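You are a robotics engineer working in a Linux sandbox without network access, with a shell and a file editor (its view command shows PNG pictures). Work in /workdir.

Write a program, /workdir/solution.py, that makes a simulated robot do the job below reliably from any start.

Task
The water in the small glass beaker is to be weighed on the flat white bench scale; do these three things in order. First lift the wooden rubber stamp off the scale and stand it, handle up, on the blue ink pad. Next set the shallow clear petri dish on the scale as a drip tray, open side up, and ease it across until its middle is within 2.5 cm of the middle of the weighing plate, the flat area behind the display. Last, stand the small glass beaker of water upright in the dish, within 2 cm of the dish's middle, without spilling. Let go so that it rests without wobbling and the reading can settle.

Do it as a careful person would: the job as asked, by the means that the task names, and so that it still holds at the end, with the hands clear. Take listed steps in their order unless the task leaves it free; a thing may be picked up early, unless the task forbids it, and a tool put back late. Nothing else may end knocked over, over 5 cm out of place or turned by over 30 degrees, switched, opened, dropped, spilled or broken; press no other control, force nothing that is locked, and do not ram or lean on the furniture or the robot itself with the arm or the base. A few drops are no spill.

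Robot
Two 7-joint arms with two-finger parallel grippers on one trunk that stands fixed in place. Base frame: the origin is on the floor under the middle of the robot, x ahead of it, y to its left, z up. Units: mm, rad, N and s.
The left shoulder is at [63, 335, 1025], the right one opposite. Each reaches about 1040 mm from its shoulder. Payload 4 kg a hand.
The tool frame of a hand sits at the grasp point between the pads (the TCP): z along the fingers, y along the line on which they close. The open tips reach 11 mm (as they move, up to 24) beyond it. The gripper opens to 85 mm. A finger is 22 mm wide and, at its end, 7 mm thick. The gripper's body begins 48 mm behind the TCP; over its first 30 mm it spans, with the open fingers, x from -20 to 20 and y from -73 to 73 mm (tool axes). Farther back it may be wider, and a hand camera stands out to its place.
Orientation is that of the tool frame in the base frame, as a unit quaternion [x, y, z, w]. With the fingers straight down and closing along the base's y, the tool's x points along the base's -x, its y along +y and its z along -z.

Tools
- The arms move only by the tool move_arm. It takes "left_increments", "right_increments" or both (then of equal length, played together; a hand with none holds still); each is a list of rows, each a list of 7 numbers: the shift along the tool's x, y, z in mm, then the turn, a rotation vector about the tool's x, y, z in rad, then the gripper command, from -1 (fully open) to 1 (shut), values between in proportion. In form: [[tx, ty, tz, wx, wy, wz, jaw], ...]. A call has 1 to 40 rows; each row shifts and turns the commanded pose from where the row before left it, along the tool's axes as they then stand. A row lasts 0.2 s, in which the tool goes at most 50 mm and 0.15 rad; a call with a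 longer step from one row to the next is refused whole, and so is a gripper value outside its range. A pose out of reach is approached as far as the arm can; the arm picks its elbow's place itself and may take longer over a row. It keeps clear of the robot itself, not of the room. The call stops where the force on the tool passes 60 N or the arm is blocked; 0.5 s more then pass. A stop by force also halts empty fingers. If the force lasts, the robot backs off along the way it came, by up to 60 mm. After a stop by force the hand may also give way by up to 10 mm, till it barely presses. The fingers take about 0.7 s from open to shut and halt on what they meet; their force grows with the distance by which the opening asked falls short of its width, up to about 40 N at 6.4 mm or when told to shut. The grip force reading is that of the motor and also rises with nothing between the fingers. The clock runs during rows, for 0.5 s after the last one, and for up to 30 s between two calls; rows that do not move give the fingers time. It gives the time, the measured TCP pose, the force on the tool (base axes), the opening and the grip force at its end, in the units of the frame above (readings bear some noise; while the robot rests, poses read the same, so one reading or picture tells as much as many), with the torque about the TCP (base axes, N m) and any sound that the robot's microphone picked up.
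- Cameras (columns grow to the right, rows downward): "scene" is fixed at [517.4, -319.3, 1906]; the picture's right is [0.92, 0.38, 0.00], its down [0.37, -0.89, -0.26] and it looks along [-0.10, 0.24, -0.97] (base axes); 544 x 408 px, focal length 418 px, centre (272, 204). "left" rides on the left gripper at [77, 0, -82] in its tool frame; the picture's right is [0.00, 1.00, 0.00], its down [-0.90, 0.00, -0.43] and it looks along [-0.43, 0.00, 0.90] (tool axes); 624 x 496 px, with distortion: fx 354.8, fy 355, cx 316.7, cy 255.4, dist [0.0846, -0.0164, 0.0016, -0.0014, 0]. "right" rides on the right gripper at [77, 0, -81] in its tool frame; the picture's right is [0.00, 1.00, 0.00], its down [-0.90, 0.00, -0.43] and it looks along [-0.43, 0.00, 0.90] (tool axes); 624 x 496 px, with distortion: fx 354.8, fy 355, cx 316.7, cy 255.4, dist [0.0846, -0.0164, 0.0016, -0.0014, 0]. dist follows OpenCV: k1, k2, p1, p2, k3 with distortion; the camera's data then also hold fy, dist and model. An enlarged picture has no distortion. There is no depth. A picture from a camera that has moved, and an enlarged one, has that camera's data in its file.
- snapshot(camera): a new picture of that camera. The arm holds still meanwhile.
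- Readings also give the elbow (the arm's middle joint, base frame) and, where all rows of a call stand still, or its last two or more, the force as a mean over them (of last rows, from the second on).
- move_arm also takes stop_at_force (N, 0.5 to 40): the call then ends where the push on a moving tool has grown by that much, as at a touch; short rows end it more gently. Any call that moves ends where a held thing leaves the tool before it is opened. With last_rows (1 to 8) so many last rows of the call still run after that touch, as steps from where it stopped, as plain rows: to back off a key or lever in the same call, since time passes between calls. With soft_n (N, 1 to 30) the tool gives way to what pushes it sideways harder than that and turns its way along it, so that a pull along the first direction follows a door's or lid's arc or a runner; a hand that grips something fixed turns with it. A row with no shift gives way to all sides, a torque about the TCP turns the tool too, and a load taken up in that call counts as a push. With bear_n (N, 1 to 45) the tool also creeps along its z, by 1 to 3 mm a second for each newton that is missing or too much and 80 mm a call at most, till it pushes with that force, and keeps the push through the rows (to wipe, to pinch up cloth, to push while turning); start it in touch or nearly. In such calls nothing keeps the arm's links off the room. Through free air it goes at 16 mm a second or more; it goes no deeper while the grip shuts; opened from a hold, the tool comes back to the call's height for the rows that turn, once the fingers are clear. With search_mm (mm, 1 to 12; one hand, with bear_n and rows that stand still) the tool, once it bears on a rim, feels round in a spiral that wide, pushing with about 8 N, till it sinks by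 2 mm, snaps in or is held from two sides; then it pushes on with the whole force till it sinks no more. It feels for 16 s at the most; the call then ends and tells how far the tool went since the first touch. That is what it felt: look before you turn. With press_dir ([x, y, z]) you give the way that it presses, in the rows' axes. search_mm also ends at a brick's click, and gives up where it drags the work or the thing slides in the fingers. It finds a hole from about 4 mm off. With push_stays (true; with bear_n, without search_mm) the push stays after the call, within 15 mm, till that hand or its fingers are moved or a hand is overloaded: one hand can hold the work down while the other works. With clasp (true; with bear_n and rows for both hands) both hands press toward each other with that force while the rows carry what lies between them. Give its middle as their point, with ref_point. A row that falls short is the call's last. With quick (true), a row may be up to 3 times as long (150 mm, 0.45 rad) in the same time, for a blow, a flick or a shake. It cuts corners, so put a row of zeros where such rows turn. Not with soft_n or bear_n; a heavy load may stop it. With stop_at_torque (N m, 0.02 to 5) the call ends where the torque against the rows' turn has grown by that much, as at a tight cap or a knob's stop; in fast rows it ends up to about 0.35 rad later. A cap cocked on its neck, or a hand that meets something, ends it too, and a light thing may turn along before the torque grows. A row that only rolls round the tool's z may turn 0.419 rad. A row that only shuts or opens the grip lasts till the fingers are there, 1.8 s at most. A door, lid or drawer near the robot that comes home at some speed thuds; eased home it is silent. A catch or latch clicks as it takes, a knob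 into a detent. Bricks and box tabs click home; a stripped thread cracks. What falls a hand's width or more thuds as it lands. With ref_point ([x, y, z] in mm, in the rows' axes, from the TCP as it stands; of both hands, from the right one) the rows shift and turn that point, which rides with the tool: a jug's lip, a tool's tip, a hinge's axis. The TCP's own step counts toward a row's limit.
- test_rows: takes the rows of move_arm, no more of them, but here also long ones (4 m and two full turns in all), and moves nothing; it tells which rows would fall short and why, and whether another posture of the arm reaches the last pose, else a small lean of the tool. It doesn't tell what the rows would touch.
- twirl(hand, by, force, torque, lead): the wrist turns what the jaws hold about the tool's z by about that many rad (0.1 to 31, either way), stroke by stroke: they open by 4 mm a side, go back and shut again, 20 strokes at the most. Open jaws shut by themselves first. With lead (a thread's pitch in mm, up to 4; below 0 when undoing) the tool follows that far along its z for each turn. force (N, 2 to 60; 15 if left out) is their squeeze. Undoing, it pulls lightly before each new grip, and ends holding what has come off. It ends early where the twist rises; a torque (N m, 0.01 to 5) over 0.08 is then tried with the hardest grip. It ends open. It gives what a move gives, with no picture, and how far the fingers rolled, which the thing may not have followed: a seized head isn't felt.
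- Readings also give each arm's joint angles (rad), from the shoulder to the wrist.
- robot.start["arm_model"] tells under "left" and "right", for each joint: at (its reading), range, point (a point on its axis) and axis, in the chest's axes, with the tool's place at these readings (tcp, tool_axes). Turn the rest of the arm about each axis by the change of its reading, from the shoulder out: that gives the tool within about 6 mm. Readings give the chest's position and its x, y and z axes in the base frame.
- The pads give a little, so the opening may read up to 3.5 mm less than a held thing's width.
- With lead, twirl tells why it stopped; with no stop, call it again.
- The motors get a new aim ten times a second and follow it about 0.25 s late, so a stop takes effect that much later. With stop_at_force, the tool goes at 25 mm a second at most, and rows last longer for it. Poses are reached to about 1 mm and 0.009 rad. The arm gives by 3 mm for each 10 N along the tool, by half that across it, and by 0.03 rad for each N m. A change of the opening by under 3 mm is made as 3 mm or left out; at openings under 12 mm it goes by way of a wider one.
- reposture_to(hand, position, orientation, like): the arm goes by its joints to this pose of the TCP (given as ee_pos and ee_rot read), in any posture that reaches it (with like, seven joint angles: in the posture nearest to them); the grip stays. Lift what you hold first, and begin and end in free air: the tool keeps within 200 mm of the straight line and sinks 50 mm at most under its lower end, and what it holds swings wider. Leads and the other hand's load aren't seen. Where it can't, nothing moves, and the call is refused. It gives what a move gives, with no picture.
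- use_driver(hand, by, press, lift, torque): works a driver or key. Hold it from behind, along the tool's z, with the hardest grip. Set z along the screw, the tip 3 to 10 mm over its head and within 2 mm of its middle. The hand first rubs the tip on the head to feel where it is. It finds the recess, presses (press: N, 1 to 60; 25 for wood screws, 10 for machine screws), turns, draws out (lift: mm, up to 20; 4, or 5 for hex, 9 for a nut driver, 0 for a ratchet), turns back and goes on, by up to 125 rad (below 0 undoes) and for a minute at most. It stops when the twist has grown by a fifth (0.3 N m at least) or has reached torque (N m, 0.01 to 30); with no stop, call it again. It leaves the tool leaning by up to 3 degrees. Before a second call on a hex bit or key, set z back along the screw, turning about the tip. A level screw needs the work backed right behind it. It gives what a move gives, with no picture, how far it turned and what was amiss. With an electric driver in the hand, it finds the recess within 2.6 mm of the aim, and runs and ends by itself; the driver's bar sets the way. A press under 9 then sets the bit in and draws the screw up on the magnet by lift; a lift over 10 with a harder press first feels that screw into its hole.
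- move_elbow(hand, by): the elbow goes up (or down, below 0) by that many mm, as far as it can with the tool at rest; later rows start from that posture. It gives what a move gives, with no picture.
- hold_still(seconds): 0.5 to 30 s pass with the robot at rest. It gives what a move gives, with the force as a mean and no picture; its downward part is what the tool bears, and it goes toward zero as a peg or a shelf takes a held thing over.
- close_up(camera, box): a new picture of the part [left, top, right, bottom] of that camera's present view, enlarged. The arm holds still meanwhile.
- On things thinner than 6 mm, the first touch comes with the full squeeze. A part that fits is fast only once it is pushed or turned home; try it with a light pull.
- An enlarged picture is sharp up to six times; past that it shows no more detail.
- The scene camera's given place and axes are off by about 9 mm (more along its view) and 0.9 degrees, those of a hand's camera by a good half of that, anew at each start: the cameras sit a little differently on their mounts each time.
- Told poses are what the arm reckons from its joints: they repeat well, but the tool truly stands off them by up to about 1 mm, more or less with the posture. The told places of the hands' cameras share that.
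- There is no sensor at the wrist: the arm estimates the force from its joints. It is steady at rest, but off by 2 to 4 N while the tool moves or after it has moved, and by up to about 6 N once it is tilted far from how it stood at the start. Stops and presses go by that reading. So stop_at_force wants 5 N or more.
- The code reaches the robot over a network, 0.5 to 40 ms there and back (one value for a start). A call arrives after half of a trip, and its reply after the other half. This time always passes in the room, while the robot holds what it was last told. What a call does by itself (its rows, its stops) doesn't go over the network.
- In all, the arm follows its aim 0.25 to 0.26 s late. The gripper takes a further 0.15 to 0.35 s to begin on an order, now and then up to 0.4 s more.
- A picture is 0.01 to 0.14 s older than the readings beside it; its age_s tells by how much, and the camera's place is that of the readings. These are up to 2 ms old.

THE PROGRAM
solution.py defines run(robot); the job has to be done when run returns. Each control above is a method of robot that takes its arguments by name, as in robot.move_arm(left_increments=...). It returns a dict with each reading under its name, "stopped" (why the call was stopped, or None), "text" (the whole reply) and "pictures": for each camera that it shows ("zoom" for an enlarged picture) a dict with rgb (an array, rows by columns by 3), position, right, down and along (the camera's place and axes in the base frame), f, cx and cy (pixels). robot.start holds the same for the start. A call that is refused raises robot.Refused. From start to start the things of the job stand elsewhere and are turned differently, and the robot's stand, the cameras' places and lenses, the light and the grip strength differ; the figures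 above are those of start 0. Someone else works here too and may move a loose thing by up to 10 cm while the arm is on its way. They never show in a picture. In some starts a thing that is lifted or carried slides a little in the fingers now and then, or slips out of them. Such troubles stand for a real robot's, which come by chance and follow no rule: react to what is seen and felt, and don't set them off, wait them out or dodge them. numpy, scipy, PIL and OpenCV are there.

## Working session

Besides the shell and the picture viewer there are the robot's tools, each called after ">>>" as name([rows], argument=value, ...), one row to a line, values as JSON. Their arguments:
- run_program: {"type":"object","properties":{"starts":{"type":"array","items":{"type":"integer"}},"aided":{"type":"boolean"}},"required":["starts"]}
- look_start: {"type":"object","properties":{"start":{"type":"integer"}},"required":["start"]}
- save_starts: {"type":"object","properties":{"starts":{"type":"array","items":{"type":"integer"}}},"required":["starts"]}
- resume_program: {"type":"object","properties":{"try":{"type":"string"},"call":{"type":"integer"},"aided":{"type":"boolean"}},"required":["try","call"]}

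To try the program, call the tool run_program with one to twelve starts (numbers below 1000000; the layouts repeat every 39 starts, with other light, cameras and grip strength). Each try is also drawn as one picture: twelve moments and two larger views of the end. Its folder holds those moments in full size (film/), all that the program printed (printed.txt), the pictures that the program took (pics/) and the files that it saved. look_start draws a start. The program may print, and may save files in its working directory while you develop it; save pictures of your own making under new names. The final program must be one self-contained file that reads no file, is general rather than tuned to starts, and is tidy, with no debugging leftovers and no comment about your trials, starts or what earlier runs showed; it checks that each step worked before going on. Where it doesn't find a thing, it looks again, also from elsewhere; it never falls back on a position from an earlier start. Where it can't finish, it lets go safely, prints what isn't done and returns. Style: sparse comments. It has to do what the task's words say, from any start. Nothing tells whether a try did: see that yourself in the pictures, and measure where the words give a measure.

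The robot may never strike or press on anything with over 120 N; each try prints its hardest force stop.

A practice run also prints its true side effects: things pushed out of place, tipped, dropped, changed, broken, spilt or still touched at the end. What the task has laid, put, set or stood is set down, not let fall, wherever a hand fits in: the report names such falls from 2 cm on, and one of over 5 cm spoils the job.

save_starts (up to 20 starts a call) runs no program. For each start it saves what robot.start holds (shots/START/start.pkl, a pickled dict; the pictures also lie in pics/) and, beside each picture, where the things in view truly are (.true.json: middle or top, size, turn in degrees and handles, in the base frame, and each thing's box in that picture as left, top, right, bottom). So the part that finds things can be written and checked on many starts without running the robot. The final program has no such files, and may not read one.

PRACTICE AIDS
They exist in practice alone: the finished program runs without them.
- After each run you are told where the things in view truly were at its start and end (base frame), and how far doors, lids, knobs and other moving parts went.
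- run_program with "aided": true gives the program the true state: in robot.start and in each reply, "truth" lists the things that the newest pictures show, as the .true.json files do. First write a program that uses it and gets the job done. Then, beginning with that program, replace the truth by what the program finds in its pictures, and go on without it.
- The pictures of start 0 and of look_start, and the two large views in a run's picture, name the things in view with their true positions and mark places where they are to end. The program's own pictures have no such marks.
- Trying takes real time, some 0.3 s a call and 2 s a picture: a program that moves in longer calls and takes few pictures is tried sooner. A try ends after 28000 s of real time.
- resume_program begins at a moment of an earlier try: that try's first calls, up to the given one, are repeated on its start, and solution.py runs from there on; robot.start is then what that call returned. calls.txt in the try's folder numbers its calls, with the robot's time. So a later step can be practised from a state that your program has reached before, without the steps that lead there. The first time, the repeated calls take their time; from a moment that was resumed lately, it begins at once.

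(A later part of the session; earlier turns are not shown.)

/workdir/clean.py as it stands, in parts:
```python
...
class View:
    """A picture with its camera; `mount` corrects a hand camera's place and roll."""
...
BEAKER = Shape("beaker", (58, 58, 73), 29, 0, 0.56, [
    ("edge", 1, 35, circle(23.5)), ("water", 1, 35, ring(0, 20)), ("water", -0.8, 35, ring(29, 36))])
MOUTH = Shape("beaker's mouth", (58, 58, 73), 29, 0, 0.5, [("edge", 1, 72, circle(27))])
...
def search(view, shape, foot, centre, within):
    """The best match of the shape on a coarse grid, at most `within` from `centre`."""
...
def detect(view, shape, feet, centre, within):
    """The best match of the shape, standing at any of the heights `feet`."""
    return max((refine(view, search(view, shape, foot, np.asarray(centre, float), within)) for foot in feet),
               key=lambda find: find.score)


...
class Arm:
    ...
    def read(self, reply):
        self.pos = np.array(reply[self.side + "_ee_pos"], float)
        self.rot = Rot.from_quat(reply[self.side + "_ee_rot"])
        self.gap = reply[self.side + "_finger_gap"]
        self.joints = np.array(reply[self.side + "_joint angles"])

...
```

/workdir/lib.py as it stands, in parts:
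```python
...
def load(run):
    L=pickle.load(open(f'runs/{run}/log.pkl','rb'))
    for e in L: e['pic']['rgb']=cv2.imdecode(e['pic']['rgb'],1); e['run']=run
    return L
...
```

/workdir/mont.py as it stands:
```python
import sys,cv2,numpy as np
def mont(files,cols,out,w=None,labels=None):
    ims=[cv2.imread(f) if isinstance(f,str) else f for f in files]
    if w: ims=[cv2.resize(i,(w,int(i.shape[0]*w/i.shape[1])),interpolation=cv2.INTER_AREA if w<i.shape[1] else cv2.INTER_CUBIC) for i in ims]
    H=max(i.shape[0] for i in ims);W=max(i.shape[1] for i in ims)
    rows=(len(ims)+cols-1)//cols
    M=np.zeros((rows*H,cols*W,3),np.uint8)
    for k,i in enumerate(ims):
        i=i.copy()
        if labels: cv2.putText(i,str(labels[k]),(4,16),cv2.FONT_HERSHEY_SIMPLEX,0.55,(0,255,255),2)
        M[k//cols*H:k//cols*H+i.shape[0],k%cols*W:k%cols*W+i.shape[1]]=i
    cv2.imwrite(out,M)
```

View /workdir/v/a.png

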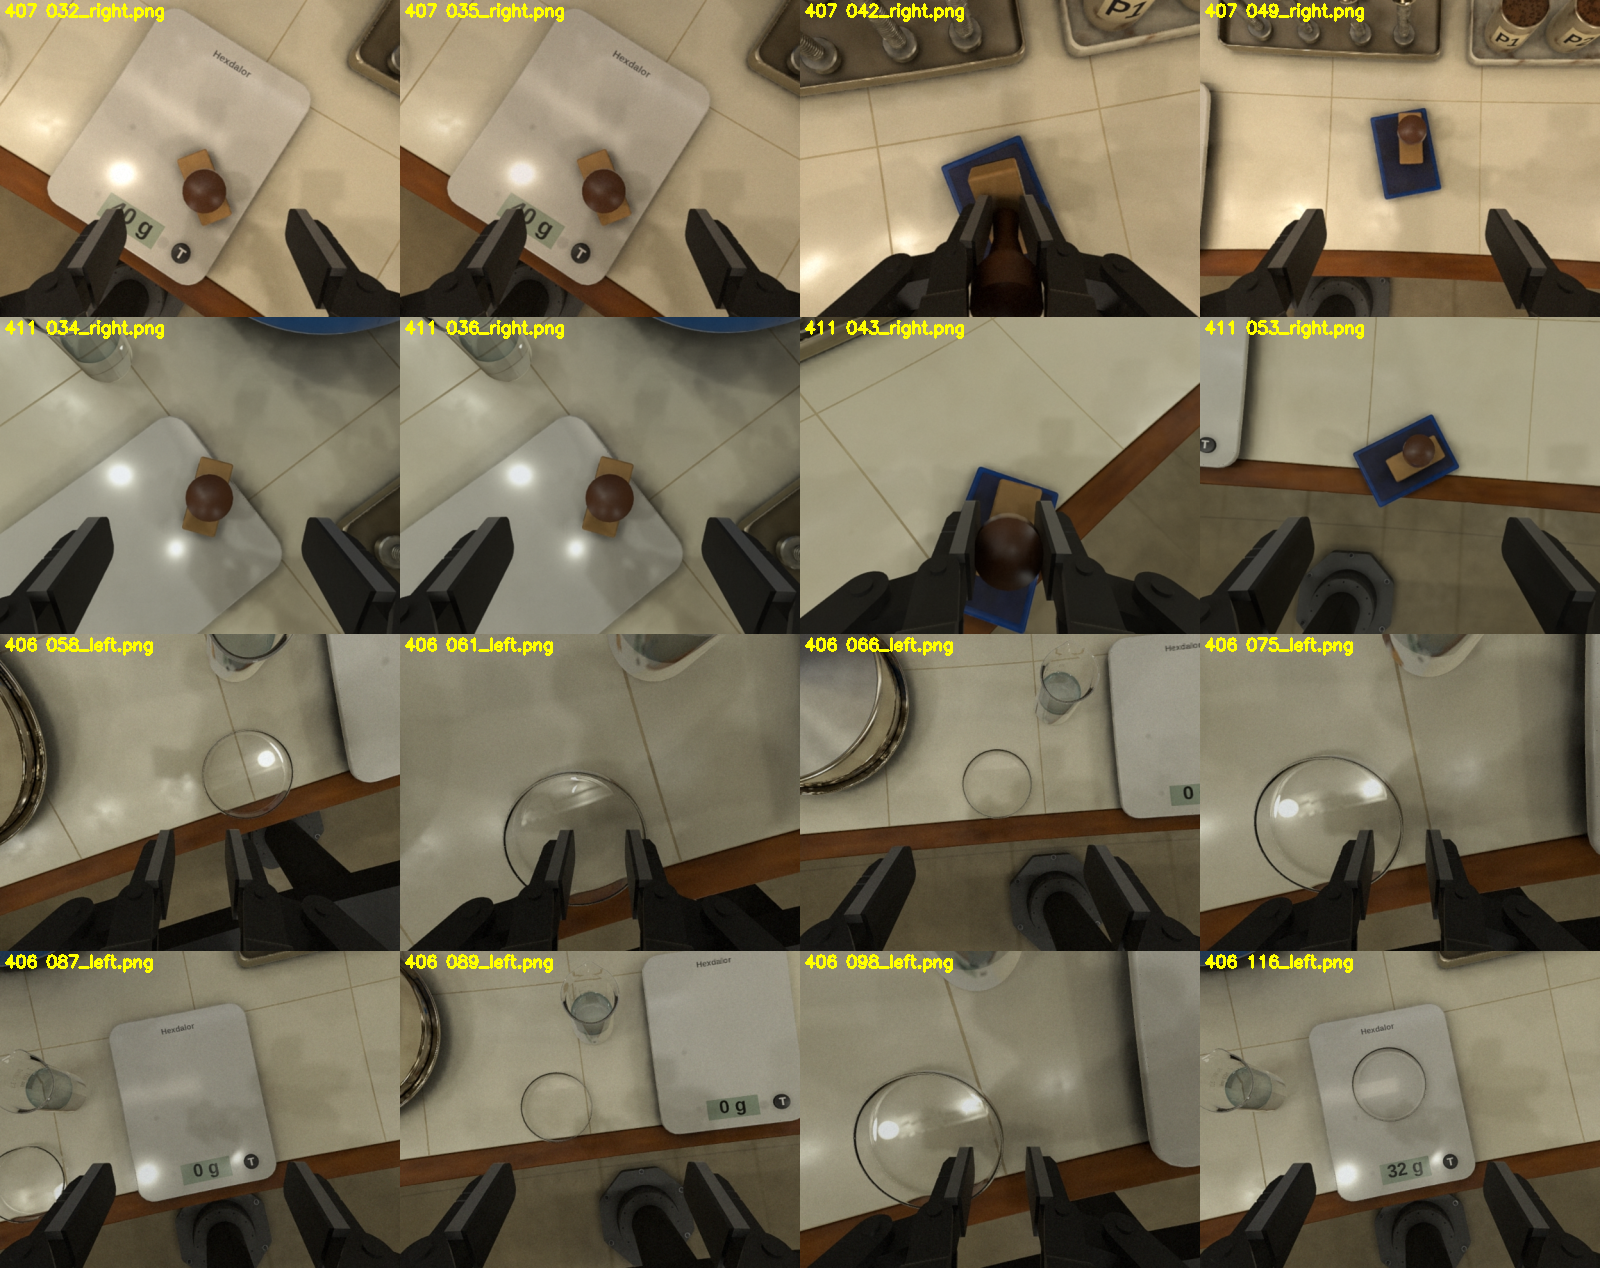

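>>> run_program(starts=[412,413,414,415,416,417,418,419,420,421,422,423], aided=false)

```text
start 412: the program ran to its end; ended at 172 s after 86 calls; force stops 0; side effects: none; picture: runs/034_start412/film.png
truly, at the start (base frame, mm): rubber stamp middle [647.0, -28.0, 966.0], turned -125.0 degrees; ink pad middle [597.0, -411.0, 916.0], turned 117.0 degrees; petri dish middle [507.0, 178.0, 917.0], turned 164.0 degrees; bench scale pan top [588.0, 0.0, 928.0], turned -90.0 degrees; small beaker middle [654.0, 240.0, 947.0], turned 67.0 degrees; bench scale tare button middle [484.0, -55.0, 929.0], slid to -0.0 (shut 0.0, open 2.0); bench scale middle [570.0, 0.0, 919.0], turned -90.0 degrees; long wing bolt middle [755.0, -197.0, 965.0], turned 4.0 degrees; long wing bolt middle [755.0, -137.0, 965.0], turned -70.0 degrees; long wing bolt middle [756.0, -264.0, 965.0], turned 78.0 degrees; long wing bolt middle [756.0, -320.0, 965.0], turned 152.0 degrees; long bolt tray middle [785.0, -230.0, 918.0], turned -90.0 degrees; long wing bolt middle [815.0, -201.0, 965.0], turned 41.0 degrees; long wing bolt middle [815.0, -134.0, 965.0], turned -33.0 degrees; long wing bolt middle [814.0, -261.0, 965.0], turned 115.0 degrees; long wing bolt middle [814.0, -322.0, 965.0], turned -171.0 degrees
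truly, at the end (base frame, mm): rubber stamp middle [596.0, -409.0, 960.0], turned -64.0 degrees; ink pad middle [597.0, -411.0, 916.0], turned 117.0 degrees; petri dish middle [587.0, -1.0, 935.0], turned 156.0 degrees; bench scale pan top [588.0, 0.0, 928.0], turned -90.0 degrees; small beaker middle [582.0, 1.0, 969.0], turned 24.0 degrees; sieve lid middle [630.0, 444.0, 972.0], turned -90.0 degrees; test sieve middle [630.0, 444.0, 944.0], turned -122.0 degrees; sieve pan middle [630.0, 444.0, 920.0], turned -90.0 degrees; bench scale tare button middle [484.0, -55.0, 929.0], slid to -0.0 (shut 0.0, open 2.0); long wing bolt middle [756.0, -320.0, 965.0], turned 152.0 degrees; long wing bolt middle [756.0, -264.0, 965.0], turned 78.0 degrees; long wing bolt middle [755.0, -197.0, 965.0], turned 4.0 degrees; soil core middle [762.0, -452.0, 939.0], turned -105.0 degrees; bench scale middle [570.0, 0.0, 919.0], turned -90.0 degrees; long wing bolt middle [755.0, -137.0, 965.0], turned -70.0 degrees; long wing bolt middle [814.0, -322.0, 965.0], turned -171.0 degrees
truly, parts that move: bench scale tare button slides from 0 (shut) to 2 (open) mm: -0 at the start, -0 to -0 on the way, -0 at the end
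Done: the stamp stands on the ink pad, and the beaker in the dish on the scale.

start 413: the program ran to its end; ended at 168 s after 84 calls; force stops 0; side effects: none; picture: runs/034_start413/film.png
truly, at the start (base frame, mm): rubber stamp middle [653.0, -27.0, 966.0], turned 84.0 degrees; ink pad middle [512.0, -245.0, 916.0], turned 142.0 degrees; petri dish middle [542.0, 120.0, 917.0], turned -10.0 degrees; bench scale pan top [588.0, -50.0, 928.0], turned -90.0 degrees; small beaker middle [644.0, 119.0, 947.0], turned -84.0 degrees; bench scale tare button middle [484.0, -105.0, 929.0], slid to -0.0 (shut 0.0, open 2.0); bench scale middle [570.0, -50.0, 919.0], turned -90.0 degrees; sieve lid middle [630.0, 394.0, 972.0], turned -90.0 degrees
truly, at the end (base frame, mm): rubber stamp middle [513.0, -246.0, 960.0], turned 141.0 degrees; ink pad middle [512.0, -245.0, 916.0], turned 142.0 degrees; petri dish middle [591.0, -47.0, 935.0], turned -21.0 degrees; bench scale pan top [588.0, -50.0, 928.0], turned -90.0 degrees; small beaker middle [591.0, -49.0, 969.0], turned -95.0 degrees; sieve lid middle [630.0, 394.0, 972.0], turned -90.0 degrees; test sieve middle [630.0, 394.0, 944.0], turned -122.0 degrees; sieve pan middle [630.0, 394.0, 920.0], turned -90.0 degrees; bench scale tare button middle [484.0, -105.0, 929.0], slid to -0.0 (shut 0.0, open 2.0); long wing bolt middle [756.0, -314.0, 965.0], turned 78.0 degrees; long wing bolt middle [756.0, -370.0, 965.0], turned 152.0 degrees; bench scale middle [570.0, -50.0, 919.0], turned -90.0 degrees; long wing bolt middle [755.0, -248.0, 965.0], turned 4.0 degrees; long wing bolt middle [755.0, -187.0, 965.0], turned -70.0 degrees
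truly, parts that move: bench scale tare button slides from 0 (shut) to 2 (open) mm: -0 at the start, -0 to -0 on the way, -0 at the end
Done: the stamp stands on the ink pad, and the beaker in the dish on the scale.

start 414: the program ran to its end; ended at 180 s after 94 calls; force stops 0; side effects: none; picture: runs/034_start414/film.png
truly, at the start (base frame, mm): rubber stamp middle [665.0, 36.0, 966.0], turned 178.0 degrees; ink pad middle [679.0, -224.0, 916.0], turned 106.0 degrees; petri dish middle [574.0, 205.0, 917.0], turned 163.0 degrees; bench scale pan top [638.0, 0.0, 928.0], turned -90.0 degrees; small beaker middle [697.0, 161.0, 947.0], turned -71.0 degrees; bench scale tare button middle [534.0, -55.0, 929.0], slid to -0.0 (shut 0.0, open 2.0); bench scale middle [620.0, 0.0, 919.0], turned -90.0 degrees; long wing bolt middle [805.0, -198.0, 965.0], turned 4.0 degrees; long wing bolt middle [805.0, -137.0, 965.0], turned -70.0 degrees; sieve lid middle [680.0, 444.0, 972.0], turned -90.0 degrees; long wing bolt middle [806.0, -264.0, 965.0], turned 78.0 degrees; test sieve middle [680.0, 444.0, 944.0], turned -122.0 degrees; long wing bolt middle [806.0, -320.0, 965.0], turned 152.0 degrees; sieve pan middle [680.0, 444.0, 920.0], turned -90.0 degrees
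truly, at the end (base frame, mm): rubber stamp middle [678.0, -225.0, 960.0], turned 105.0 degrees; ink pad middle [679.0, -224.0, 916.0], turned 106.0 degrees; petri dish middle [636.0, 0.0, 935.0], turned 137.0 degrees; bench scale pan top [638.0, 0.0, 928.0], turned -90.0 degrees; small beaker middle [634.0, 1.0, 969.0], turned -83.0 degrees; sieve lid middle [680.0, 444.0, 972.0], turned -90.0 degrees; test sieve middle [680.0, 444.0, 944.0], turned -122.0 degrees; sieve pan middle [680.0, 444.0, 920.0], turned -90.0 degrees; bench scale tare button middle [534.0, -55.0, 929.0], slid to -0.0 (shut 0.0, open 2.0)
truly, parts that move: bench scale tare button slides from 0 (shut) to 2 (open) mm: -0 at the start, -0 to -0 on the way, -0 at the end
Done: the stamp stands on the ink pad, and the beaker in the dish on the scale.

start 415: the program ran to its end; ended at 170 s after 84 calls; force stops 0; side effects: none; picture: runs/034_start415/film.png
truly, at the start (base frame, mm): rubber stamp middle [550.0, -100.0, 966.0], turned 62.0 degrees; ink pad middle [612.0, -235.0, 916.0], turned -44.0 degrees; petri dish middle [519.0, 156.0, 917.0], turned -162.0 degrees; bench scale pan top [588.0, -50.0, 928.0], turned -90.0 degrees; small beaker middle [621.0, 136.0, 947.0], turned 179.0 degrees; bench scale tare button middle [484.0, -105.0, 929.0], slid to -0.0 (shut 0.0, open 2.0); bench scale middle [570.0, -50.0, 919.0], turned -90.0 degrees; sieve lid middle [630.0, 394.0, 972.0], turned -90.0 degrees; test sieve middle [630.0, 394.0, 944.0], turned -122.0 degrees; sieve pan middle [630.0, 394.0, 920.0], turned -90.0 degrees
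truly, at the end (base frame, mm): rubber stamp middle [610.0, -237.0, 960.0], turned 138.0 degrees; ink pad middle [612.0, -235.0, 916.0], turned -44.0 degrees; petri dish middle [592.0, -50.0, 935.0], turned -171.0 degrees; bench scale pan top [588.0, -50.0, 928.0], turned -90.0 degrees; small beaker middle [594.0, -50.0, 969.0], turned 166.0 degrees; sieve lid middle [630.0, 394.0, 972.0], turned -90.0 degrees; test sieve middle [630.0, 394.0, 944.0], turned -122.0 degrees; sieve pan middle [630.0, 394.0, 920.0], turned -90.0 degrees; bench scale tare button middle [484.0, -105.0, 929.0], slid to -0.0 (shut 0.0, open 2.0); long wing bolt middle [756.0, -314.0, 965.0], turned 78.0 degrees; long wing bolt middle [756.0, -370.0, 965.0], turned 152.0 degrees; bench scale middle [570.0, -50.0, 919.0], turned -90.0 degrees; long wing bolt middle [755.0, -247.0, 965.0], turned 4.0 degrees; long wing bolt middle [755.0, -187.0, 965.0], turned -70.0 degrees
truly, parts that move: bench scale tare button slides from 0 (shut) to 2 (open) mm: -0 at the start, -0 to -0 on the way, -0 at the end
Done: the stamp stands on the ink pad, and the beaker in the dish on the scale.

start 416: the program ran to its end; ended at 169 s after 84 calls; force stops 0; side effects: none; picture: runs/034_start416/film.png
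truly, at the start (base frame, mm): rubber stamp middle [552.0, 1.0, 966.0], turned -62.0 degrees; ink pad middle [541.0, -383.0, 916.0], turned -148.0 degrees; petri dish middle [552.0, 226.0, 917.0], turned -92.0 degrees; bench scale pan top [588.0, 0.0, 928.0], turned -90.0 degrees; small beaker middle [668.0, 229.0, 947.0], turned -94.0 degrees; bench scale tare button middle [484.0, -55.0, 929.0], slid to -0.0 (shut 0.0, open 2.0); bench scale middle [570.0, 0.0, 919.0], turned -90.0 degrees; long wing bolt middle [755.0, -137.0, 965.0], turned -70.0 degrees; long wing bolt middle [755.0, -198.0, 965.0], turned 4.0 degrees; long wing bolt middle [756.0, -264.0, 965.0], turned 78.0 degrees; long wing bolt middle [756.0, -320.0, 965.0], turned 152.0 degrees; long wing bolt middle [815.0, -134.0, 965.0], turned -33.0 degrees; long wing bolt middle [815.0, -201.0, 965.0], turned 41.0 degrees; long bolt tray middle [785.0, -230.0, 918.0], turned -90.0 degrees; long wing bolt middle [814.0, -261.0, 965.0], turned 115.0 degrees; long wing bolt middle [814.0, -322.0, 965.0], turned -171.0 degrees
truly, at the end (base frame, mm): rubber stamp middle [542.0, -380.0, 960.0], turned -148.0 degrees; ink pad middle [541.0, -383.0, 916.0], turned -148.0 degrees; petri dish middle [592.0, 2.0, 935.0], turned -107.0 degrees; bench scale pan top [588.0, 0.0, 928.0], turned -90.0 degrees; small beaker middle [595.0, 1.0, 969.0], turned -112.0 degrees; sieve lid middle [630.0, 444.0, 972.0], turned -90.0 degrees; test sieve middle [630.0, 444.0, 944.0], turned -122.0 degrees; sieve pan middle [630.0, 444.0, 920.0], turned -90.0 degrees; bench scale tare button middle [484.0, -55.0, 929.0], slid to -0.0 (shut 0.0, open 2.0); long wing bolt middle [756.0, -320.0, 965.0], turned 152.0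 degrees; long wing bolt middle [756.0, -264.0, 965.0], turned 78.0 degrees; long wing bolt middle [755.0, -198.0, 965.0], turned 4.0 degrees; soil core middle [762.0, -452.0, 939.0], turned -105.0 degrees; bench scale middle [570.0, 0.0, 919.0], turned -90.0 degrees; long wing bolt middle [755.0, -137.0, 965.0], turned -70.0 degrees
truly, parts that move: bench scale tare button slides from 0 (shut) to 2 (open) mm: -0 at the start, -0 to -0 on the way, -0 at the end
Done: the stamp stands on the ink pad, and the beaker in the dish on the scale.

start 417: the program ran to its end; ended at 256 s after 142 calls; force stops 0; side effects: none; picture: runs/034_start417/film.png
truly, at the start (base frame, mm): rubber stamp middle [524.0, 34.0, 966.0], turned -96.0 degrees; ink pad middle [576.0, -354.0, 916.0], turned -50.0 degrees; petri dish middle [541.0, 201.0, 917.0], turned -7.0 degrees; bench scale pan top [588.0, 50.0, 928.0], turned -90.0 degrees; small beaker middle [641.0, 243.0, 947.0], turned 91.0 degrees; bench scale tare button middle [484.0, -5.0, 929.0], slid to -0.0 (shut 0.0, open 2.0); bench scale middle [570.0, 50.0, 919.0], turned -90.0 degrees
truly, at the end (base frame, mm): rubber stamp middle [576.0, -352.0, 960.0], turned -45.0 degrees; ink pad middle [576.0, -354.0, 916.0], turned -50.0 degrees; petri dish middle [590.0, 50.0, 935.0], turned -14.0 degrees; bench scale pan top [588.0, 50.0, 928.0], turned -90.0 degrees; small beaker middle [592.0, 50.0, 969.0], turned 83.0 degrees; bench scale middle [570.0, 50.0, 919.0], turned -90.0 degrees; long wing bolt middle [756.0, -270.0, 965.0], turned 152.0 degrees; bench scale tare button middle [484.0, -5.0, 929.0], slid to -0.0 (shut 0.0, open 2.0); long wing bolt middle [756.0, -214.0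, 965.0], turned 78.0 degrees; soil core middle [762.0, -402.0, 939.0], turned -105.0 degrees; soil core middle [762.0, -480.0, 939.0], turned -98.0 degrees; long wing bolt middle [755.0, -148.0, 965.0], turned 4.0 degrees
truly, parts that move: bench scale tare button slides from 0 (shut) to 2 (open) mm: -0 at the start, -0 to -0 on the way, -0 at the end
Done: the stamp stands on the ink pad, and the beaker in the dish on the scale.

start 418: the program ran to its end; ended at 161 s after 84 calls; force stops 0; side effects: none; picture: runs/034_start418/film.png
truly, at the start (base frame, mm): rubber stamp middle [603.0, 5.0, 966.0], turned -160.0 degrees; ink pad middle [580.0, -457.0, 916.0], turned -40.0 degrees; petri dish middle [580.0, 170.0, 917.0], turned -132.0 degrees; bench scale pan top [638.0, -50.0, 928.0], turned -90.0 degrees; small beaker middle [697.0, 130.0, 947.0], turned 130.0 degrees; bench scale tare button middle [534.0, -105.0, 929.0], slid to -0.0 (shut 0.0, open 2.0); bench scale middle [620.0, -50.0, 919.0], turned -90.0 degrees; long wing bolt middle [805.0, -247.0, 965.0], turned 4.0 degrees; long wing bolt middle [805.0, -187.0, 965.0], turned -70.0 degrees; long wing bolt middle [806.0, -314.0, 965.0], turned 78.0 degrees
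truly, at the end (base frame, mm): rubber stamp middle [582.0, -457.0, 960.0], turned 140.0 degrees; ink pad middle [580.0, -457.0, 916.0], turned -40.0 degrees; petri dish middle [642.0, -53.0, 935.0], turned -142.0 degrees; bench scale pan top [638.0, -50.0, 928.0], turned -90.0 degrees; small beaker middle [642.0, -54.0, 969.0], turned 117.0 degrees; sieve lid middle [680.0, 394.0, 972.0], turned -90.0 degrees; bench scale tare button middle [534.0, -105.0, 929.0], slid to -0.0 (shut 0.0, open 2.0); test sieve middle [680.0, 394.0, 944.0], turned -122.0 degrees; sieve pan middle [680.0, 394.0, 920.0], turned -90.0 degrees; bench scale middle [620.0, -50.0, 919.0], turned -90.0 degrees; long wing bolt middle [806.0, -314.0, 965.0], turned 78.0 degrees; long wing bolt middle [806.0, -370.0, 965.0], turned 152.0 degrees
truly, parts that move: bench scale tare button slides from 0 (shut) to 2 (open) mm: -0 at the start, -0 to -0 on the way, -0 at the end
Done: the stamp stands on the ink pad, and the beaker in the dish on the scale.

start 419: the program ran to its end; ended at 166 s after 84 calls; force stops 0; side effects: none; picture: runs/034_start419/film.png
truly, at the start (base frame, mm): rubber stamp middle [632.0, -11.0, 966.0], turned 59.0 degrees; ink pad middle [583.0, -396.0, 916.0], turned 166.0 degrees; petri dish middle [505.0, 213.0, 917.0], turned 132.0 degrees; bench scale pan top [588.0, 0.0, 928.0], turned -90.0 degrees; small beaker middle [667.0, 154.0, 947.0], turned -6.0 degrees; bench scale tare button middle [484.0, -55.0, 929.0], slid to -0.0 (shut 0.0, open 2.0); bench scale middle [570.0, 0.0, 919.0], turned -90.0 degrees; sieve lid middle [630.0, 444.0, 972.0], turned -90.0 degrees; test sieve middle [630.0, 444.0, 944.0], turned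 -122.0 degrees; sieve pan middle [630.0, 444.0, 920.0], turned -90.0 degrees
truly, at the end (base frame, mm): rubber stamp middle [584.0, -396.0, 960.0], turned -15.0 degrees; ink pad middle [583.0, -396.0, 916.0], turned 166.0 degrees; petri dish middle [587.0, 0.0, 935.0], turned 113.0 degrees; bench scale pan top [588.0, 0.0, 928.0], turned -90.0 degrees; small beaker middle [587.0, -1.0, 969.0], turned -17.0 degrees; sieve lid middle [630.0, 444.0, 972.0], turned -90.0 degrees; test sieve middle [630.0, 444.0, 944.0], turned -122.0 degrees; sieve pan middle [630.0, 444.0, 920.0], turned -90.0 degrees; bench scale tare button middle [484.0, -55.0, 929.0], slid to -0.0 (shut 0.0, open 2.0); long wing bolt middle [756.0, -320.0, 965.0], turned 152.0 degrees; long wing bolt middle [756.0, -264.0, 965.0], turned 78.0 degrees; long wing bolt middle [755.0, -197.0, 965.0], turned 4.0 degrees; soil core middle [762.0, -452.0, 939.0], turned -105.0 degrees; bench scale middle [570.0, 0.0, 919.0], turned -90.0 degrees; long wing bolt middle [755.0, -137.0, 965.0], turned -70.0 degrees; long wing bolt middle [814.0, -322.0, 965.0], turned -171.0 degrees
truly, parts that move: bench scale tare button slides from 0 (shut) to 2 (open) mm: -0 at the start, -0 to -0 on the way, -0 at the end
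Done: the stamp stands on the ink pad, and the beaker in the dish on the scale.

start 420: the program ran to its end; ended at 162 s after 84 calls; force stops 0; side effects: none; picture: runs/034_start420/film.png
truly, at the start (base frame, mm): rubber stamp middle [670.0, 62.0, 966.0], turned -20.0 degrees; ink pad middle [537.0, -232.0, 916.0], turned 38.0 degrees; petri dish middle [569.0, 219.0, 917.0], turned 139.0 degrees; bench scale pan top [638.0, 0.0, 928.0], turned -90.0 degrees; small beaker middle [685.0, 222.0, 947.0], turned -60.0 degrees; bench scale tare button middle [534.0, -55.0, 929.0], slid to -0.0 (shut 0.0, open 2.0); bench scale middle [620.0, 0.0, 919.0], turned -90.0 degrees; long wing bolt middle [805.0, -137.0, 965.0], turned -70.0 degrees; sieve lid middle [680.0, 444.0, 972.0], turned -90.0 degrees; long wing bolt middle [805.0, -197.0, 965.0], turned 4.0 degrees; test sieve middle [680.0, 444.0, 944.0], turned -122.0 degrees; long wing bolt middle [806.0, -264.0, 965.0], turned 78.0 degrees; sieve pan middle [680.0, 444.0, 920.0], turned -90.0 degrees; long wing bolt middle [806.0, -320.0, 965.0], turned 152.0 degrees; long wing bolt middle [865.0, -134.0, 965.0], turned -33.0 degrees
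truly, at the end (base frame, mm): rubber stamp middle [536.0, -231.0, 960.0], turned 39.0 degrees; ink pad middle [537.0, -232.0, 916.0], turned 38.0 degrees; petri dish middle [637.0, 0.0, 935.0], turned 122.0 degrees; bench scale pan top [638.0, 0.0, 928.0], turned -90.0 degrees; small beaker middle [640.0, -3.0, 969.0], turned -76.0 degrees; sieve lid middle [680.0, 444.0, 972.0], turned -90.0 degrees; test sieve middle [680.0, 444.0, 944.0], turned -122.0 degrees; sieve pan middle [680.0, 444.0, 920.0], turned -90.0 degrees; bench scale tare button middle [534.0, -55.0, 929.0], slid to -0.0 (shut 0.0, open 2.0); long wing bolt middle [806.0, -264.0, 965.0], turned 78.0 degrees
truly, parts that move: bench scale tare button slides from 0 (shut) to 2 (open) mm: -0 at the start, -0 to -0 on the way, -0 at the end
Done: the stamp stands on the ink pad, and the beaker in the dish on the scale.

start 421: the program ran to its end; ended at 183 s after 94 calls; force stops 0; side effects: none; picture: runs/034_start421/film.png
truly, at the start (base frame, mm): rubber stamp middle [645.0, -24.0, 966.0], turned 67.0 degrees; ink pad middle [596.0, -389.0, 916.0], turned -116.0 degrees; petri dish middle [554.0, 177.0, 917.0], turned -57.0 degrees; bench scale pan top [638.0, -50.0, 928.0], turned -90.0 degrees; small beaker middle [692.0, 119.0, 947.0], turned 129.0 degrees; bench scale tare button middle [534.0, -105.0, 929.0], slid to -0.0 (shut 0.0, open 2.0); bench scale middle [620.0, -50.0, 919.0], turned -90.0 degrees; long wing bolt middle [805.0, -187.0, 965.0], turned -70.0 degrees; long wing bolt middle [805.0, -247.0, 965.0], turned 4.0 degrees
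truly, at the end (base frame, mm): rubber stamp middle [596.0, -387.0, 960.0], turned 65.0 degrees; ink pad middle [596.0, -389.0, 916.0], turned -116.0 degrees; petri dish middle [643.0, -50.0, 935.0], turned -66.0 degrees; bench scale pan top [638.0, -50.0, 928.0], turned -90.0 degrees; small beaker middle [645.0, -50.0, 969.0], turned 118.0 degrees; sieve lid middle [680.0, 394.0, 972.0], turned -90.0 degrees; bench scale tare button middle [534.0, -105.0, 929.0], slid to -0.0 (shut 0.0, open 2.0); sieve pan middle [680.0, 394.0, 920.0], turned -90.0 degrees; bench scale middle [620.0, -50.0, 919.0], turned -90.0 degrees; long wing bolt middle [806.0, -314.0, 965.0], turned 78.0 degrees; long wing bolt middle [806.0, -370.0, 965.0], turned 152.0 degrees
truly, parts that move: bench scale tare button slides from 0 (shut) to 2 (open) mm: -0 at the start, -0 to -0 on the way, -0 at the end
Done: the stamp stands on the ink pad, and the beaker in the dish on the scale.

start 422: the program ran to its end; ended at 169 s after 84 calls; force stops 0; side effects: none; picture: runs/034_start422/film.png
truly, at the start (base frame, mm): rubber stamp middle [691.0, 68.0, 966.0], turned 157.0 degrees; ink pad middle [588.0, -310.0, 916.0], turned 129.0 degrees; petri dish middle [554.0, 223.0, 917.0], turned 114.0 degrees; bench scale pan top [638.0, 50.0, 928.0], turned -90.0 degrees; small beaker middle [676.0, 183.0, 947.0], turned -169.0 degrees; bench scale tare button middle [534.0, -5.0, 929.0], slid to -0.0 (shut 0.0, open 2.0); bench scale middle [620.0, 50.0, 919.0], turned -90.0 degrees
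truly, at the end (base frame, mm): rubber stamp middle [589.0, -311.0, 960.0], turned 132.0 degrees; ink pad middle [588.0, -310.0, 916.0], turned 129.0 degrees; petri dish middle [638.0, 48.0, 935.0], turned 100.0 degrees; bench scale pan top [638.0, 50.0, 928.0], turned -90.0 degrees; small beaker middle [638.0, 47.0, 969.0], turned -133.0 degrees; sieve lid middle [680.0, 494.0, 972.0], turned -90.0 degrees; test sieve middle [680.0, 494.0, 944.0], turned -122.0 degrees; sieve pan middle [680.0, 494.0, 920.0], turned -90.0 degrees; bench scale tare button middle [534.0, -5.0, 929.0], slid to -0.0 (shut 0.0, open 2.0); bench scale middle [620.0, 50.0, 919.0], turned -90.0 degrees
truly, parts that move: bench scale tare button slides from 0 (shut) to 2 (open) mm: -0 at the start, -0 to -0 on the way, -0 at the end
Done: the stamp stands on the ink pad, and the beaker in the dish on the scale.

start 423: the program ran to its end; ended at 168 s after 84 calls; force stops 0; side effects: none; picture: runs/034_start423/film.png
truly, at the start (base frame, mm): rubber stamp middle [575.0, 45.0, 966.0], turned 132.0 degrees; ink pad middle [633.0, -213.0, 916.0], turned 85.0 degrees; petri dish middle [577.0, 223.0, 917.0], turned 79.0 degrees; bench scale pan top [638.0, 0.0, 928.0], turned -90.0 degrees; small beaker middle [705.0, 148.0, 947.0], turned -104.0 degrees; bench scale tare button middle [534.0, -55.0, 929.0], slid to -0.0 (shut 0.0, open 2.0); bench scale middle [620.0, 0.0, 919.0], turned -90.0 degrees; sieve lid middle [680.0, 444.0, 972.0], turned -90.0 degrees; test sieve middle [680.0, 444.0, 944.0], turned -122.0 degrees; sieve pan middle [680.0, 444.0, 920.0], turned -90.0 degrees
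truly, at the end (base frame, mm): rubber stamp middle [630.0, -212.0, 960.0], turned 85.0 degrees; ink pad middle [633.0, -213.0, 916.0], turned 85.0 degrees; petri dish middle [643.0, -1.0, 935.0], turned 67.0 degrees; bench scale pan top [638.0, 0.0, 928.0], turned -90.0 degrees; small beaker middle [643.0, -2.0, 969.0], turned -115.0 degrees; sieve lid middle [680.0, 444.0, 972.0], turned -90.0 degrees; test sieve middle [680.0, 444.0, 944.0], turned -122.0 degrees; sieve pan middle [680.0, 444.0, 920.0], turned -90.0 degrees; bench scale tare button middle [534.0, -55.0, 929.0], slid to -0.0 (shut 0.0, open 2.0); long wing bolt middle [806.0, -320.0, 965.0], turned 152.0 degrees; long wing bolt middle [806.0, -264.0, 965.0], turned 78.0 degrees
truly, parts that move: bench scale tare button slides from 0 (shut) to 2 (open) mm: -0 at the start, -0 to -0 on the way, -0 at the end
Done: the stamp stands on the ink pad, and the beaker in the dish on the scale.
```

View /workdir/runs/034_start417/film.png

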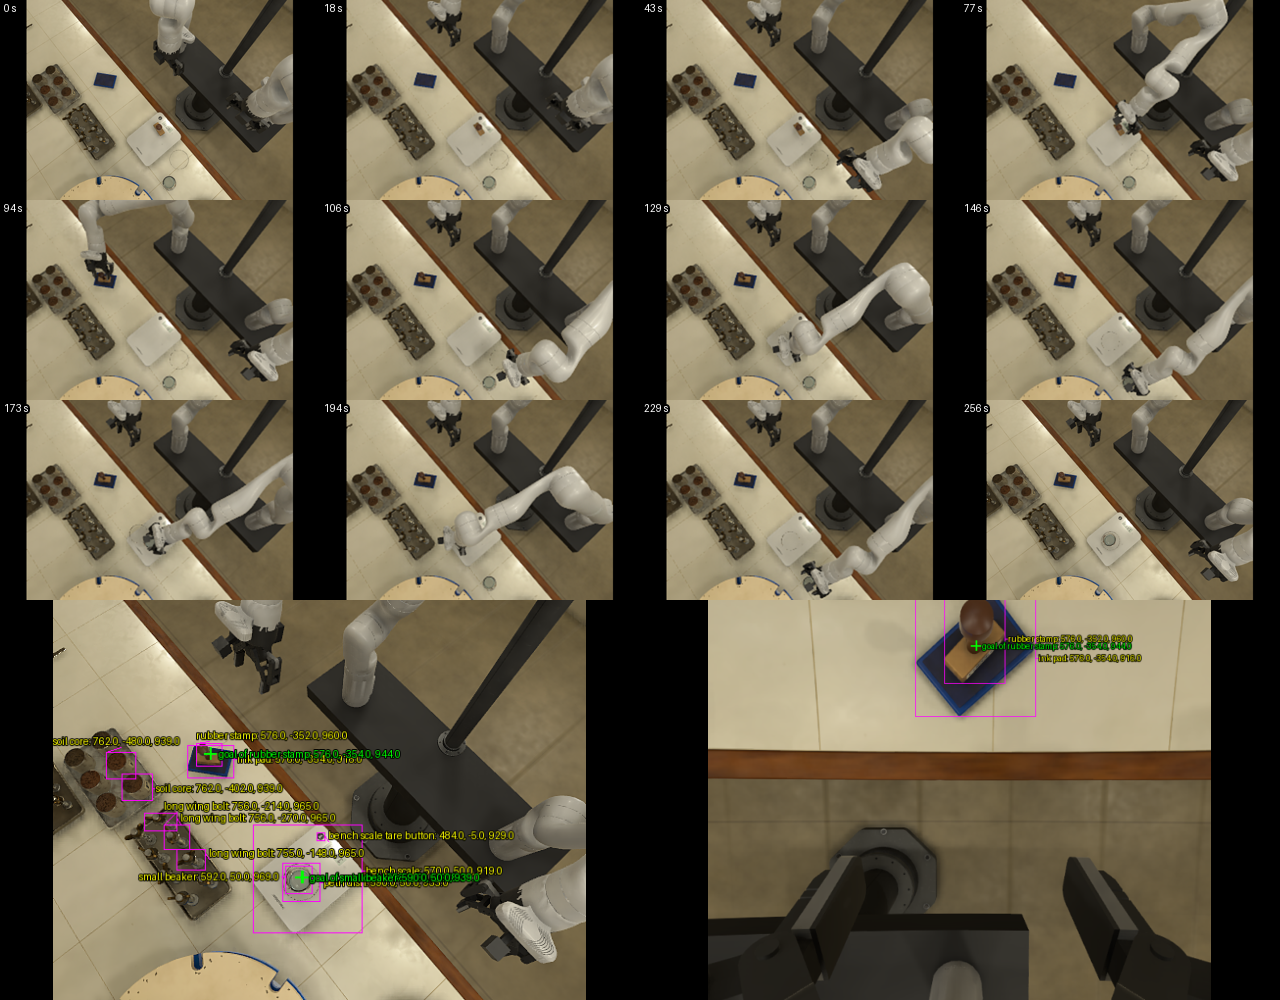

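```bash
cd /workdir && python - <<'E'
import glob
from mont import mont
fs=sorted(f for f in glob.glob('runs/034_start417/pics/*.png') if int(f.split('/')[-1][:3])>45)
print(len(fs),[f.split('/')[-1][:5] for f in fs])
mont(fs,6,'v/a.png',w=265,labels=[f.split('/')[-1][:5] for f in fs])
E
sed -n '43,$p' runs/034_start417/calls.txt | awk '{printf "%s:%s%s ", $1, $2, substr($4,1,1)}'
```

```text
22 ['050_r', '056_l', '058_l', '060_l', '078_l', '082_l', '084_l', '086_l', '092_l', '102_l', '106_l', '108_l', '110_l', '123_l', '126_l', '128_l', '145_l', '148_l', '150_l', '152_l', '158_l', '166_l']
43:105.6m 44:105.6s 45:107.7m 46:107.7s 47:108.5m 48:108.6s 49:109.4m 50:113.2m 51:113.9m 52:115.4m 53:117.2m 54:120.3m 55:124.0m 56:124.8m 57:126.1m 58:129.2m 59:130.0m 60:131.9m 61:133.8m 62:135.4m 63:135.5s 64:136.0t 65:138.4m 66:138.4s 67:140.0m 68:140.0s 69:140.8m 70:140.9s 71:143.9m 72:145.9m 73:147.7m 74:151.8m 75:151.8s 76:152.7m 77:154.6m 78:156.2m 79:156.9m 80:158.5m 81:159.9m 82:161.2m 83:162.6m 84:162.6s 85:163.4t 86:164.8m 87:164.8s 88:166.3m 89:166.3s 90:167.2m 91:167.2s 92:170.5m 93:172.7m 94:175.2m 95:180.4m 96:184.5m 97:186.1m 98:188.2m 99:188.4t 100:190.1m 101:192.6m 102:192.6s 103:194.4m 104:194.5s 105:195.3m 106:195.3s 107:196.2m 108:199.9m 109:200.6m 110:202.2m 111:203.5m 112:205.4m 113:208.9m 114:209.7m 115:210.8m 116:213.9m 117:214.7m 118:216.6m 119:218.7m 120:220.3m 121:220.3s 122:221.1t 123:223.5m 124:223.5s 125:225.1m 126:225.1s 127:226.1m 128:226.1s 129:229.1m 130:231.2m 131:232.9m 132:237.0m 133:237.1s 134:237.9m 135:239.7m 136:245.3m 137:246.8m 138:248.6m 139:249.9m 140:249.9s 141:253.5m 142:256.0h 
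```

View /workdir/v/a.png

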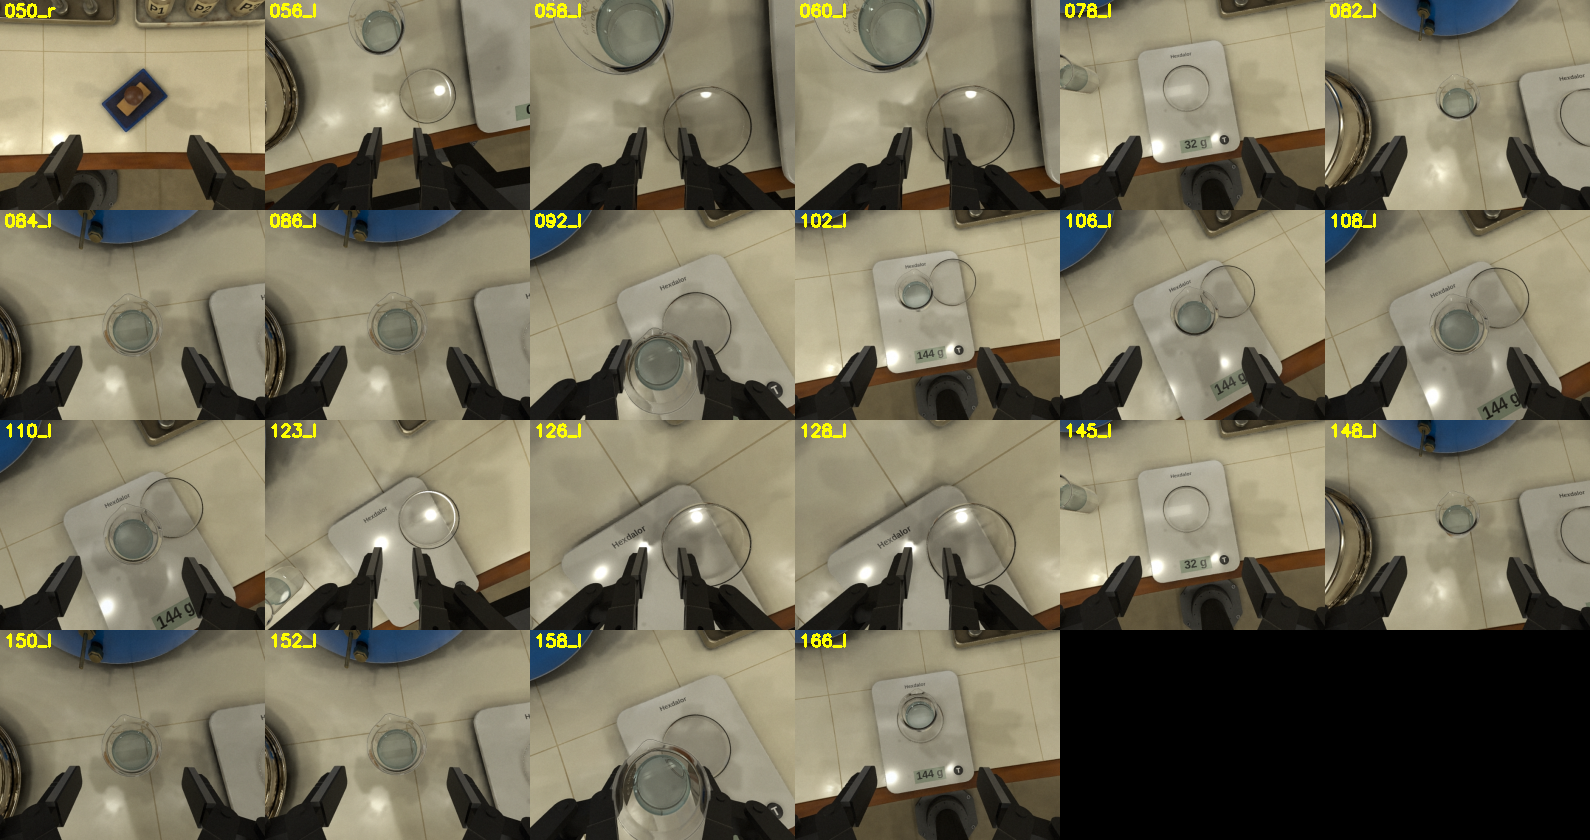

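```bash
cd /workdir && cat > solution.py <<'E'
def run(robot):
    s = robot.start
    print({k: s[k] for k in s if k.startswith("left_") and "joint" not in k})
    r = robot.snapshot(camera="left")
    print([(t["name"], t["centre"], t["tilt"], t.get("size")) for t in r["truth"] if t["name"] in ("small beaker", "petri dish")])
    robot.close_up(camera="scene", box=[220, 220, 360, 325])
E
python - <<'E'
import glob,re,numpy as np
rows=[]
for d in sorted(glob.glob('runs/0*_start*')):
    try: L=open(d+'/log.txt').read().split('\n')
    except: continue
    g=None
    for l in L:
        if 'move_beaker' in l and 'take/grip' in l:
            g=(eval(re.search(r'\[.*?\]',l)[0]),float(re.search(r'gap (\S+)',l)[1]));seq=[]
        elif g and 'move_beaker' in l and ('carry' in l or 'lower' in l) and ' gap ' in l:
            seq.append((eval(re.search(r'\[.*?\]',l)[0])[2],float(re.search(r'gap (\S+)',l)[1])))
        elif g and 'let_go/grip' in l and seq:
            rows.append((d[5:],round(seq[-1][0]-g[0][2]-22,1),g[1],[x[1] for x in seq]));g=None
print(len(rows))
for r in rows:
    if abs(r[1])>3 or max(abs(np.array(r[3])-r[2]))>1: print(r)
E
```

```text
79
('009_start3', 7.5, 54.0, [54.0, 55.6, 55.6, 55.6, 55.6])
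('010_start20', 8.9, 54.8, [54.8, 56.8, 57.2, 57.2, 57.2])
('013_start29', 2.8, 52.1, [52.1, 50.7, 50.7])
('015_start31', 10.3, 54.5, [54.5, 54.5, 54.5, 54.5, 54.5])
('015_start31', -44.0, 55.7, [55.7, 55.7, 55.7])
('015_start33', -22.2, 53.6, [53.6, 53.6, 53.6])
('015_start35', -22.0, 53.2, [53.2, 53.2, 53.2])
('015_start36', 10.4, 54.0, [54.0, 54.0, 54.0, 54.0, 54.0])
('015_start37', 10.0, 53.0, [53.0, 53.0, 53.0, 53.0, 53.0])
('016_start101', 3.1, 52.8, [50.4, 50.4, 50.4, 50.4, 50.4, 50.4, 50.4, 50.4, 50.4, 50.4, 50.4])
('017_start105', -21.9, 54.4, [54.4, 54.4, 54.4, 54.4, 54.4])
('017_start105', 6.3, 54.1, [55.6, 55.6, 55.6, 55.6, 55.6, 55.6, 55.6])
('017_start106', -21.8, 53.7, [53.7, 53.7, 53.7, 53.7, 53.7])
('017_start108', -21.7, 54.0, [54.0, 54.0, 54.0, 54.0, 54.0])
('017_start31', -21.8, 54.1, [54.1, 54.1, 54.1, 54.1, 54.1])
('017_start36', -22.0, 53.2, [53.2, 53.2, 53.2, 53.2, 53.2])
('019_start205', 22.0, 54.2, [54.2, 55.5, 55.5, 55.5, 55.5, 55.5, 55.5])
```

>>> resume_program(try="034_start417", call=74, aided=true)

```text
start 417: the program ran to its end; ended at 152 s after 2 calls; force stops 0; side effects: beaker is still touched; picture: runs/035_start417/film.png
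truly, at the start (base frame, mm): rubber stamp middle [524.0, 34.0, 966.0], turned -96.0 degrees; ink pad middle [576.0, -354.0, 916.0], turned -50.0 degrees; petri dish middle [541.0, 201.0, 917.0], turned -7.0 degrees; bench scale pan top [588.0, 50.0, 928.0], turned -90.0 degrees; small beaker middle [641.0, 243.0, 947.0], turned 91.0 degrees; bench scale tare button middle [484.0, -5.0, 929.0], slid to -0.0 (shut 0.0, open 2.0); bench scale middle [570.0, 50.0, 919.0], turned -90.0 degrees
truly, at the end (base frame, mm): rubber stamp middle [576.0, -352.0, 960.0], turned -45.0 degrees; ink pad middle [576.0, -354.0, 916.0], turned -50.0 degrees; petri dish middle [593.0, 49.0, 935.0], turned -13.0 degrees; bench scale pan top [588.0, 50.0, 928.0], turned -90.0 degrees; small beaker middle [571.0, 109.0, 978.0], turned 78.0 degrees; bench scale middle [570.0, 50.0, 919.0], turned -90.0 degrees; bench scale tare button middle [484.0, -5.0, 929.0], slid to -0.0 (shut 0.0, open 2.0); long wing bolt middle [755.0, -87.0, 965.0], turned -70.0 degrees; long wing bolt middle [815.0, -84.0, 965.0], turned -33.0 degrees; long wing bolt middle [755.0, -148.0, 965.0], turned 4.0 degrees; long wing bolt middle [815.0, -151.0, 965.0], turned 41.0 degrees; long bolt tray middle [785.0, -180.0, 918.0], turned -90.0 degrees; long wing bolt middle [756.0, -214.0, 965.0], turned 78.0 degrees; wide extractor middle [932.0, 225.0, 1009.0], turned -90.0 degrees; large extractor lid middle [925.0, 225.0, 1145.0], turned -90.0 degrees; long wing bolt middle [814.0, -211.0, 965.0], turned 115.0 degrees
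truly, parts that move: bench scale tare button slides from 0 (shut) to 2 (open) mm: -0 at the start, -0 to -0 on the way, -0 at the end
{'left_ee_pos': [573.7, 106.4, 1009.0], 'left_ee_rot': [0.931, -0.199, 0.299, 0.068], 'left_wrist_force': [2.0, 1.2, -1.6], 'left_wrist_torque': [-0.13, 0.09, -0.19], 'left_finger_gap': 55.1, 'left_grip_force': 37.6, 'left_elbow': [151.8, 248.9, 1426.9]}
[('petri dish', [593.0, 49.0, 935.0], 0, [88.0, 88.0, 14.0]), ('small beaker', [571.0, 109.0, 978.0], 4, [57.0, 56.0, 73.0])]
```

```bash
cd /workdir && cp bak/final_a.py solution.py && cat > t_s.py <<'E'
import pickle,glob,cv2,json,time,numpy as np
from clean import *
cases=[]
for d in sorted(glob.glob('runs/0*_start*')):
    try: L=pickle.load(open(d+'/log.pkl','rb'))
    except: continue
    for e in L:
        if e['tag'].endswith('move_beaker') and 'beaker' in e['truth'] and 48<e['gap']<60:
            p=dict(e['pic']);p['rgb']=cv2.imdecode(p['rgb'],1)
            cases.append((d[5:],p,e['mount'],e['pos'],Rot.from_quat(e['quat']),e['gap'],e['truth']['beaker']))
print(len(cases))
drops=np.arange(0,41,4)
res=[]
t0=time.process_time()
for n,p,m,pos,rot,gap,T in cases:
    v=View(p,m,(pos,rot,gap));foot=pos[2]-45
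    true=foot-(T['centre'][2]-36.5)
    b=np.array([detect(v,BEAKER,[foot-d],pos[:2],8).score for d in drops])
    mo=np.array([detect(v,MOUTH,[foot-d],pos[:2],8).score for d in drops])
    res.append((n,true,T['tilt'],b,mo))
print('cpu per case',(time.process_time()-t0)/len(cases))
pickle.dump(res,open('t_s.pkl','wb'))
for name,f in (('beaker',lambda b,m:b),('mouth',lambda b,m:m),('sum',lambda b,m:b+m)):
    err=np.array([drops[np.argmax(f(b,m))]-t for n,t,_,b,m in res])
    print(name,'err pct',np.percentile(err,[0,5,25,50,75,95,100]).round(1))
for n,t,tl,b,m in res:
    if t>4: print(n,round(t,1),tl,drops[np.argmax(b)],b.max().round(2),drops[np.argmax(m)],m.max().round(2))
E
python t_s.py
```

```text
34
cpu per case 0.3789578965588235
beaker err pct [-1.9 -1.1 -0.2  0.4  1.   8.4 15.9]
mouth err pct [ 6.1 32.6 36.6 39.4 40.  40.9 41.8]
sum err pct [ 6.1 17.4 24.6 27.8 28.8 35.7 39.7]
017_start105 6.0 3 8 0.9 40 0.78
019_start205 21.9 1 20 0.91 28 0.63
```

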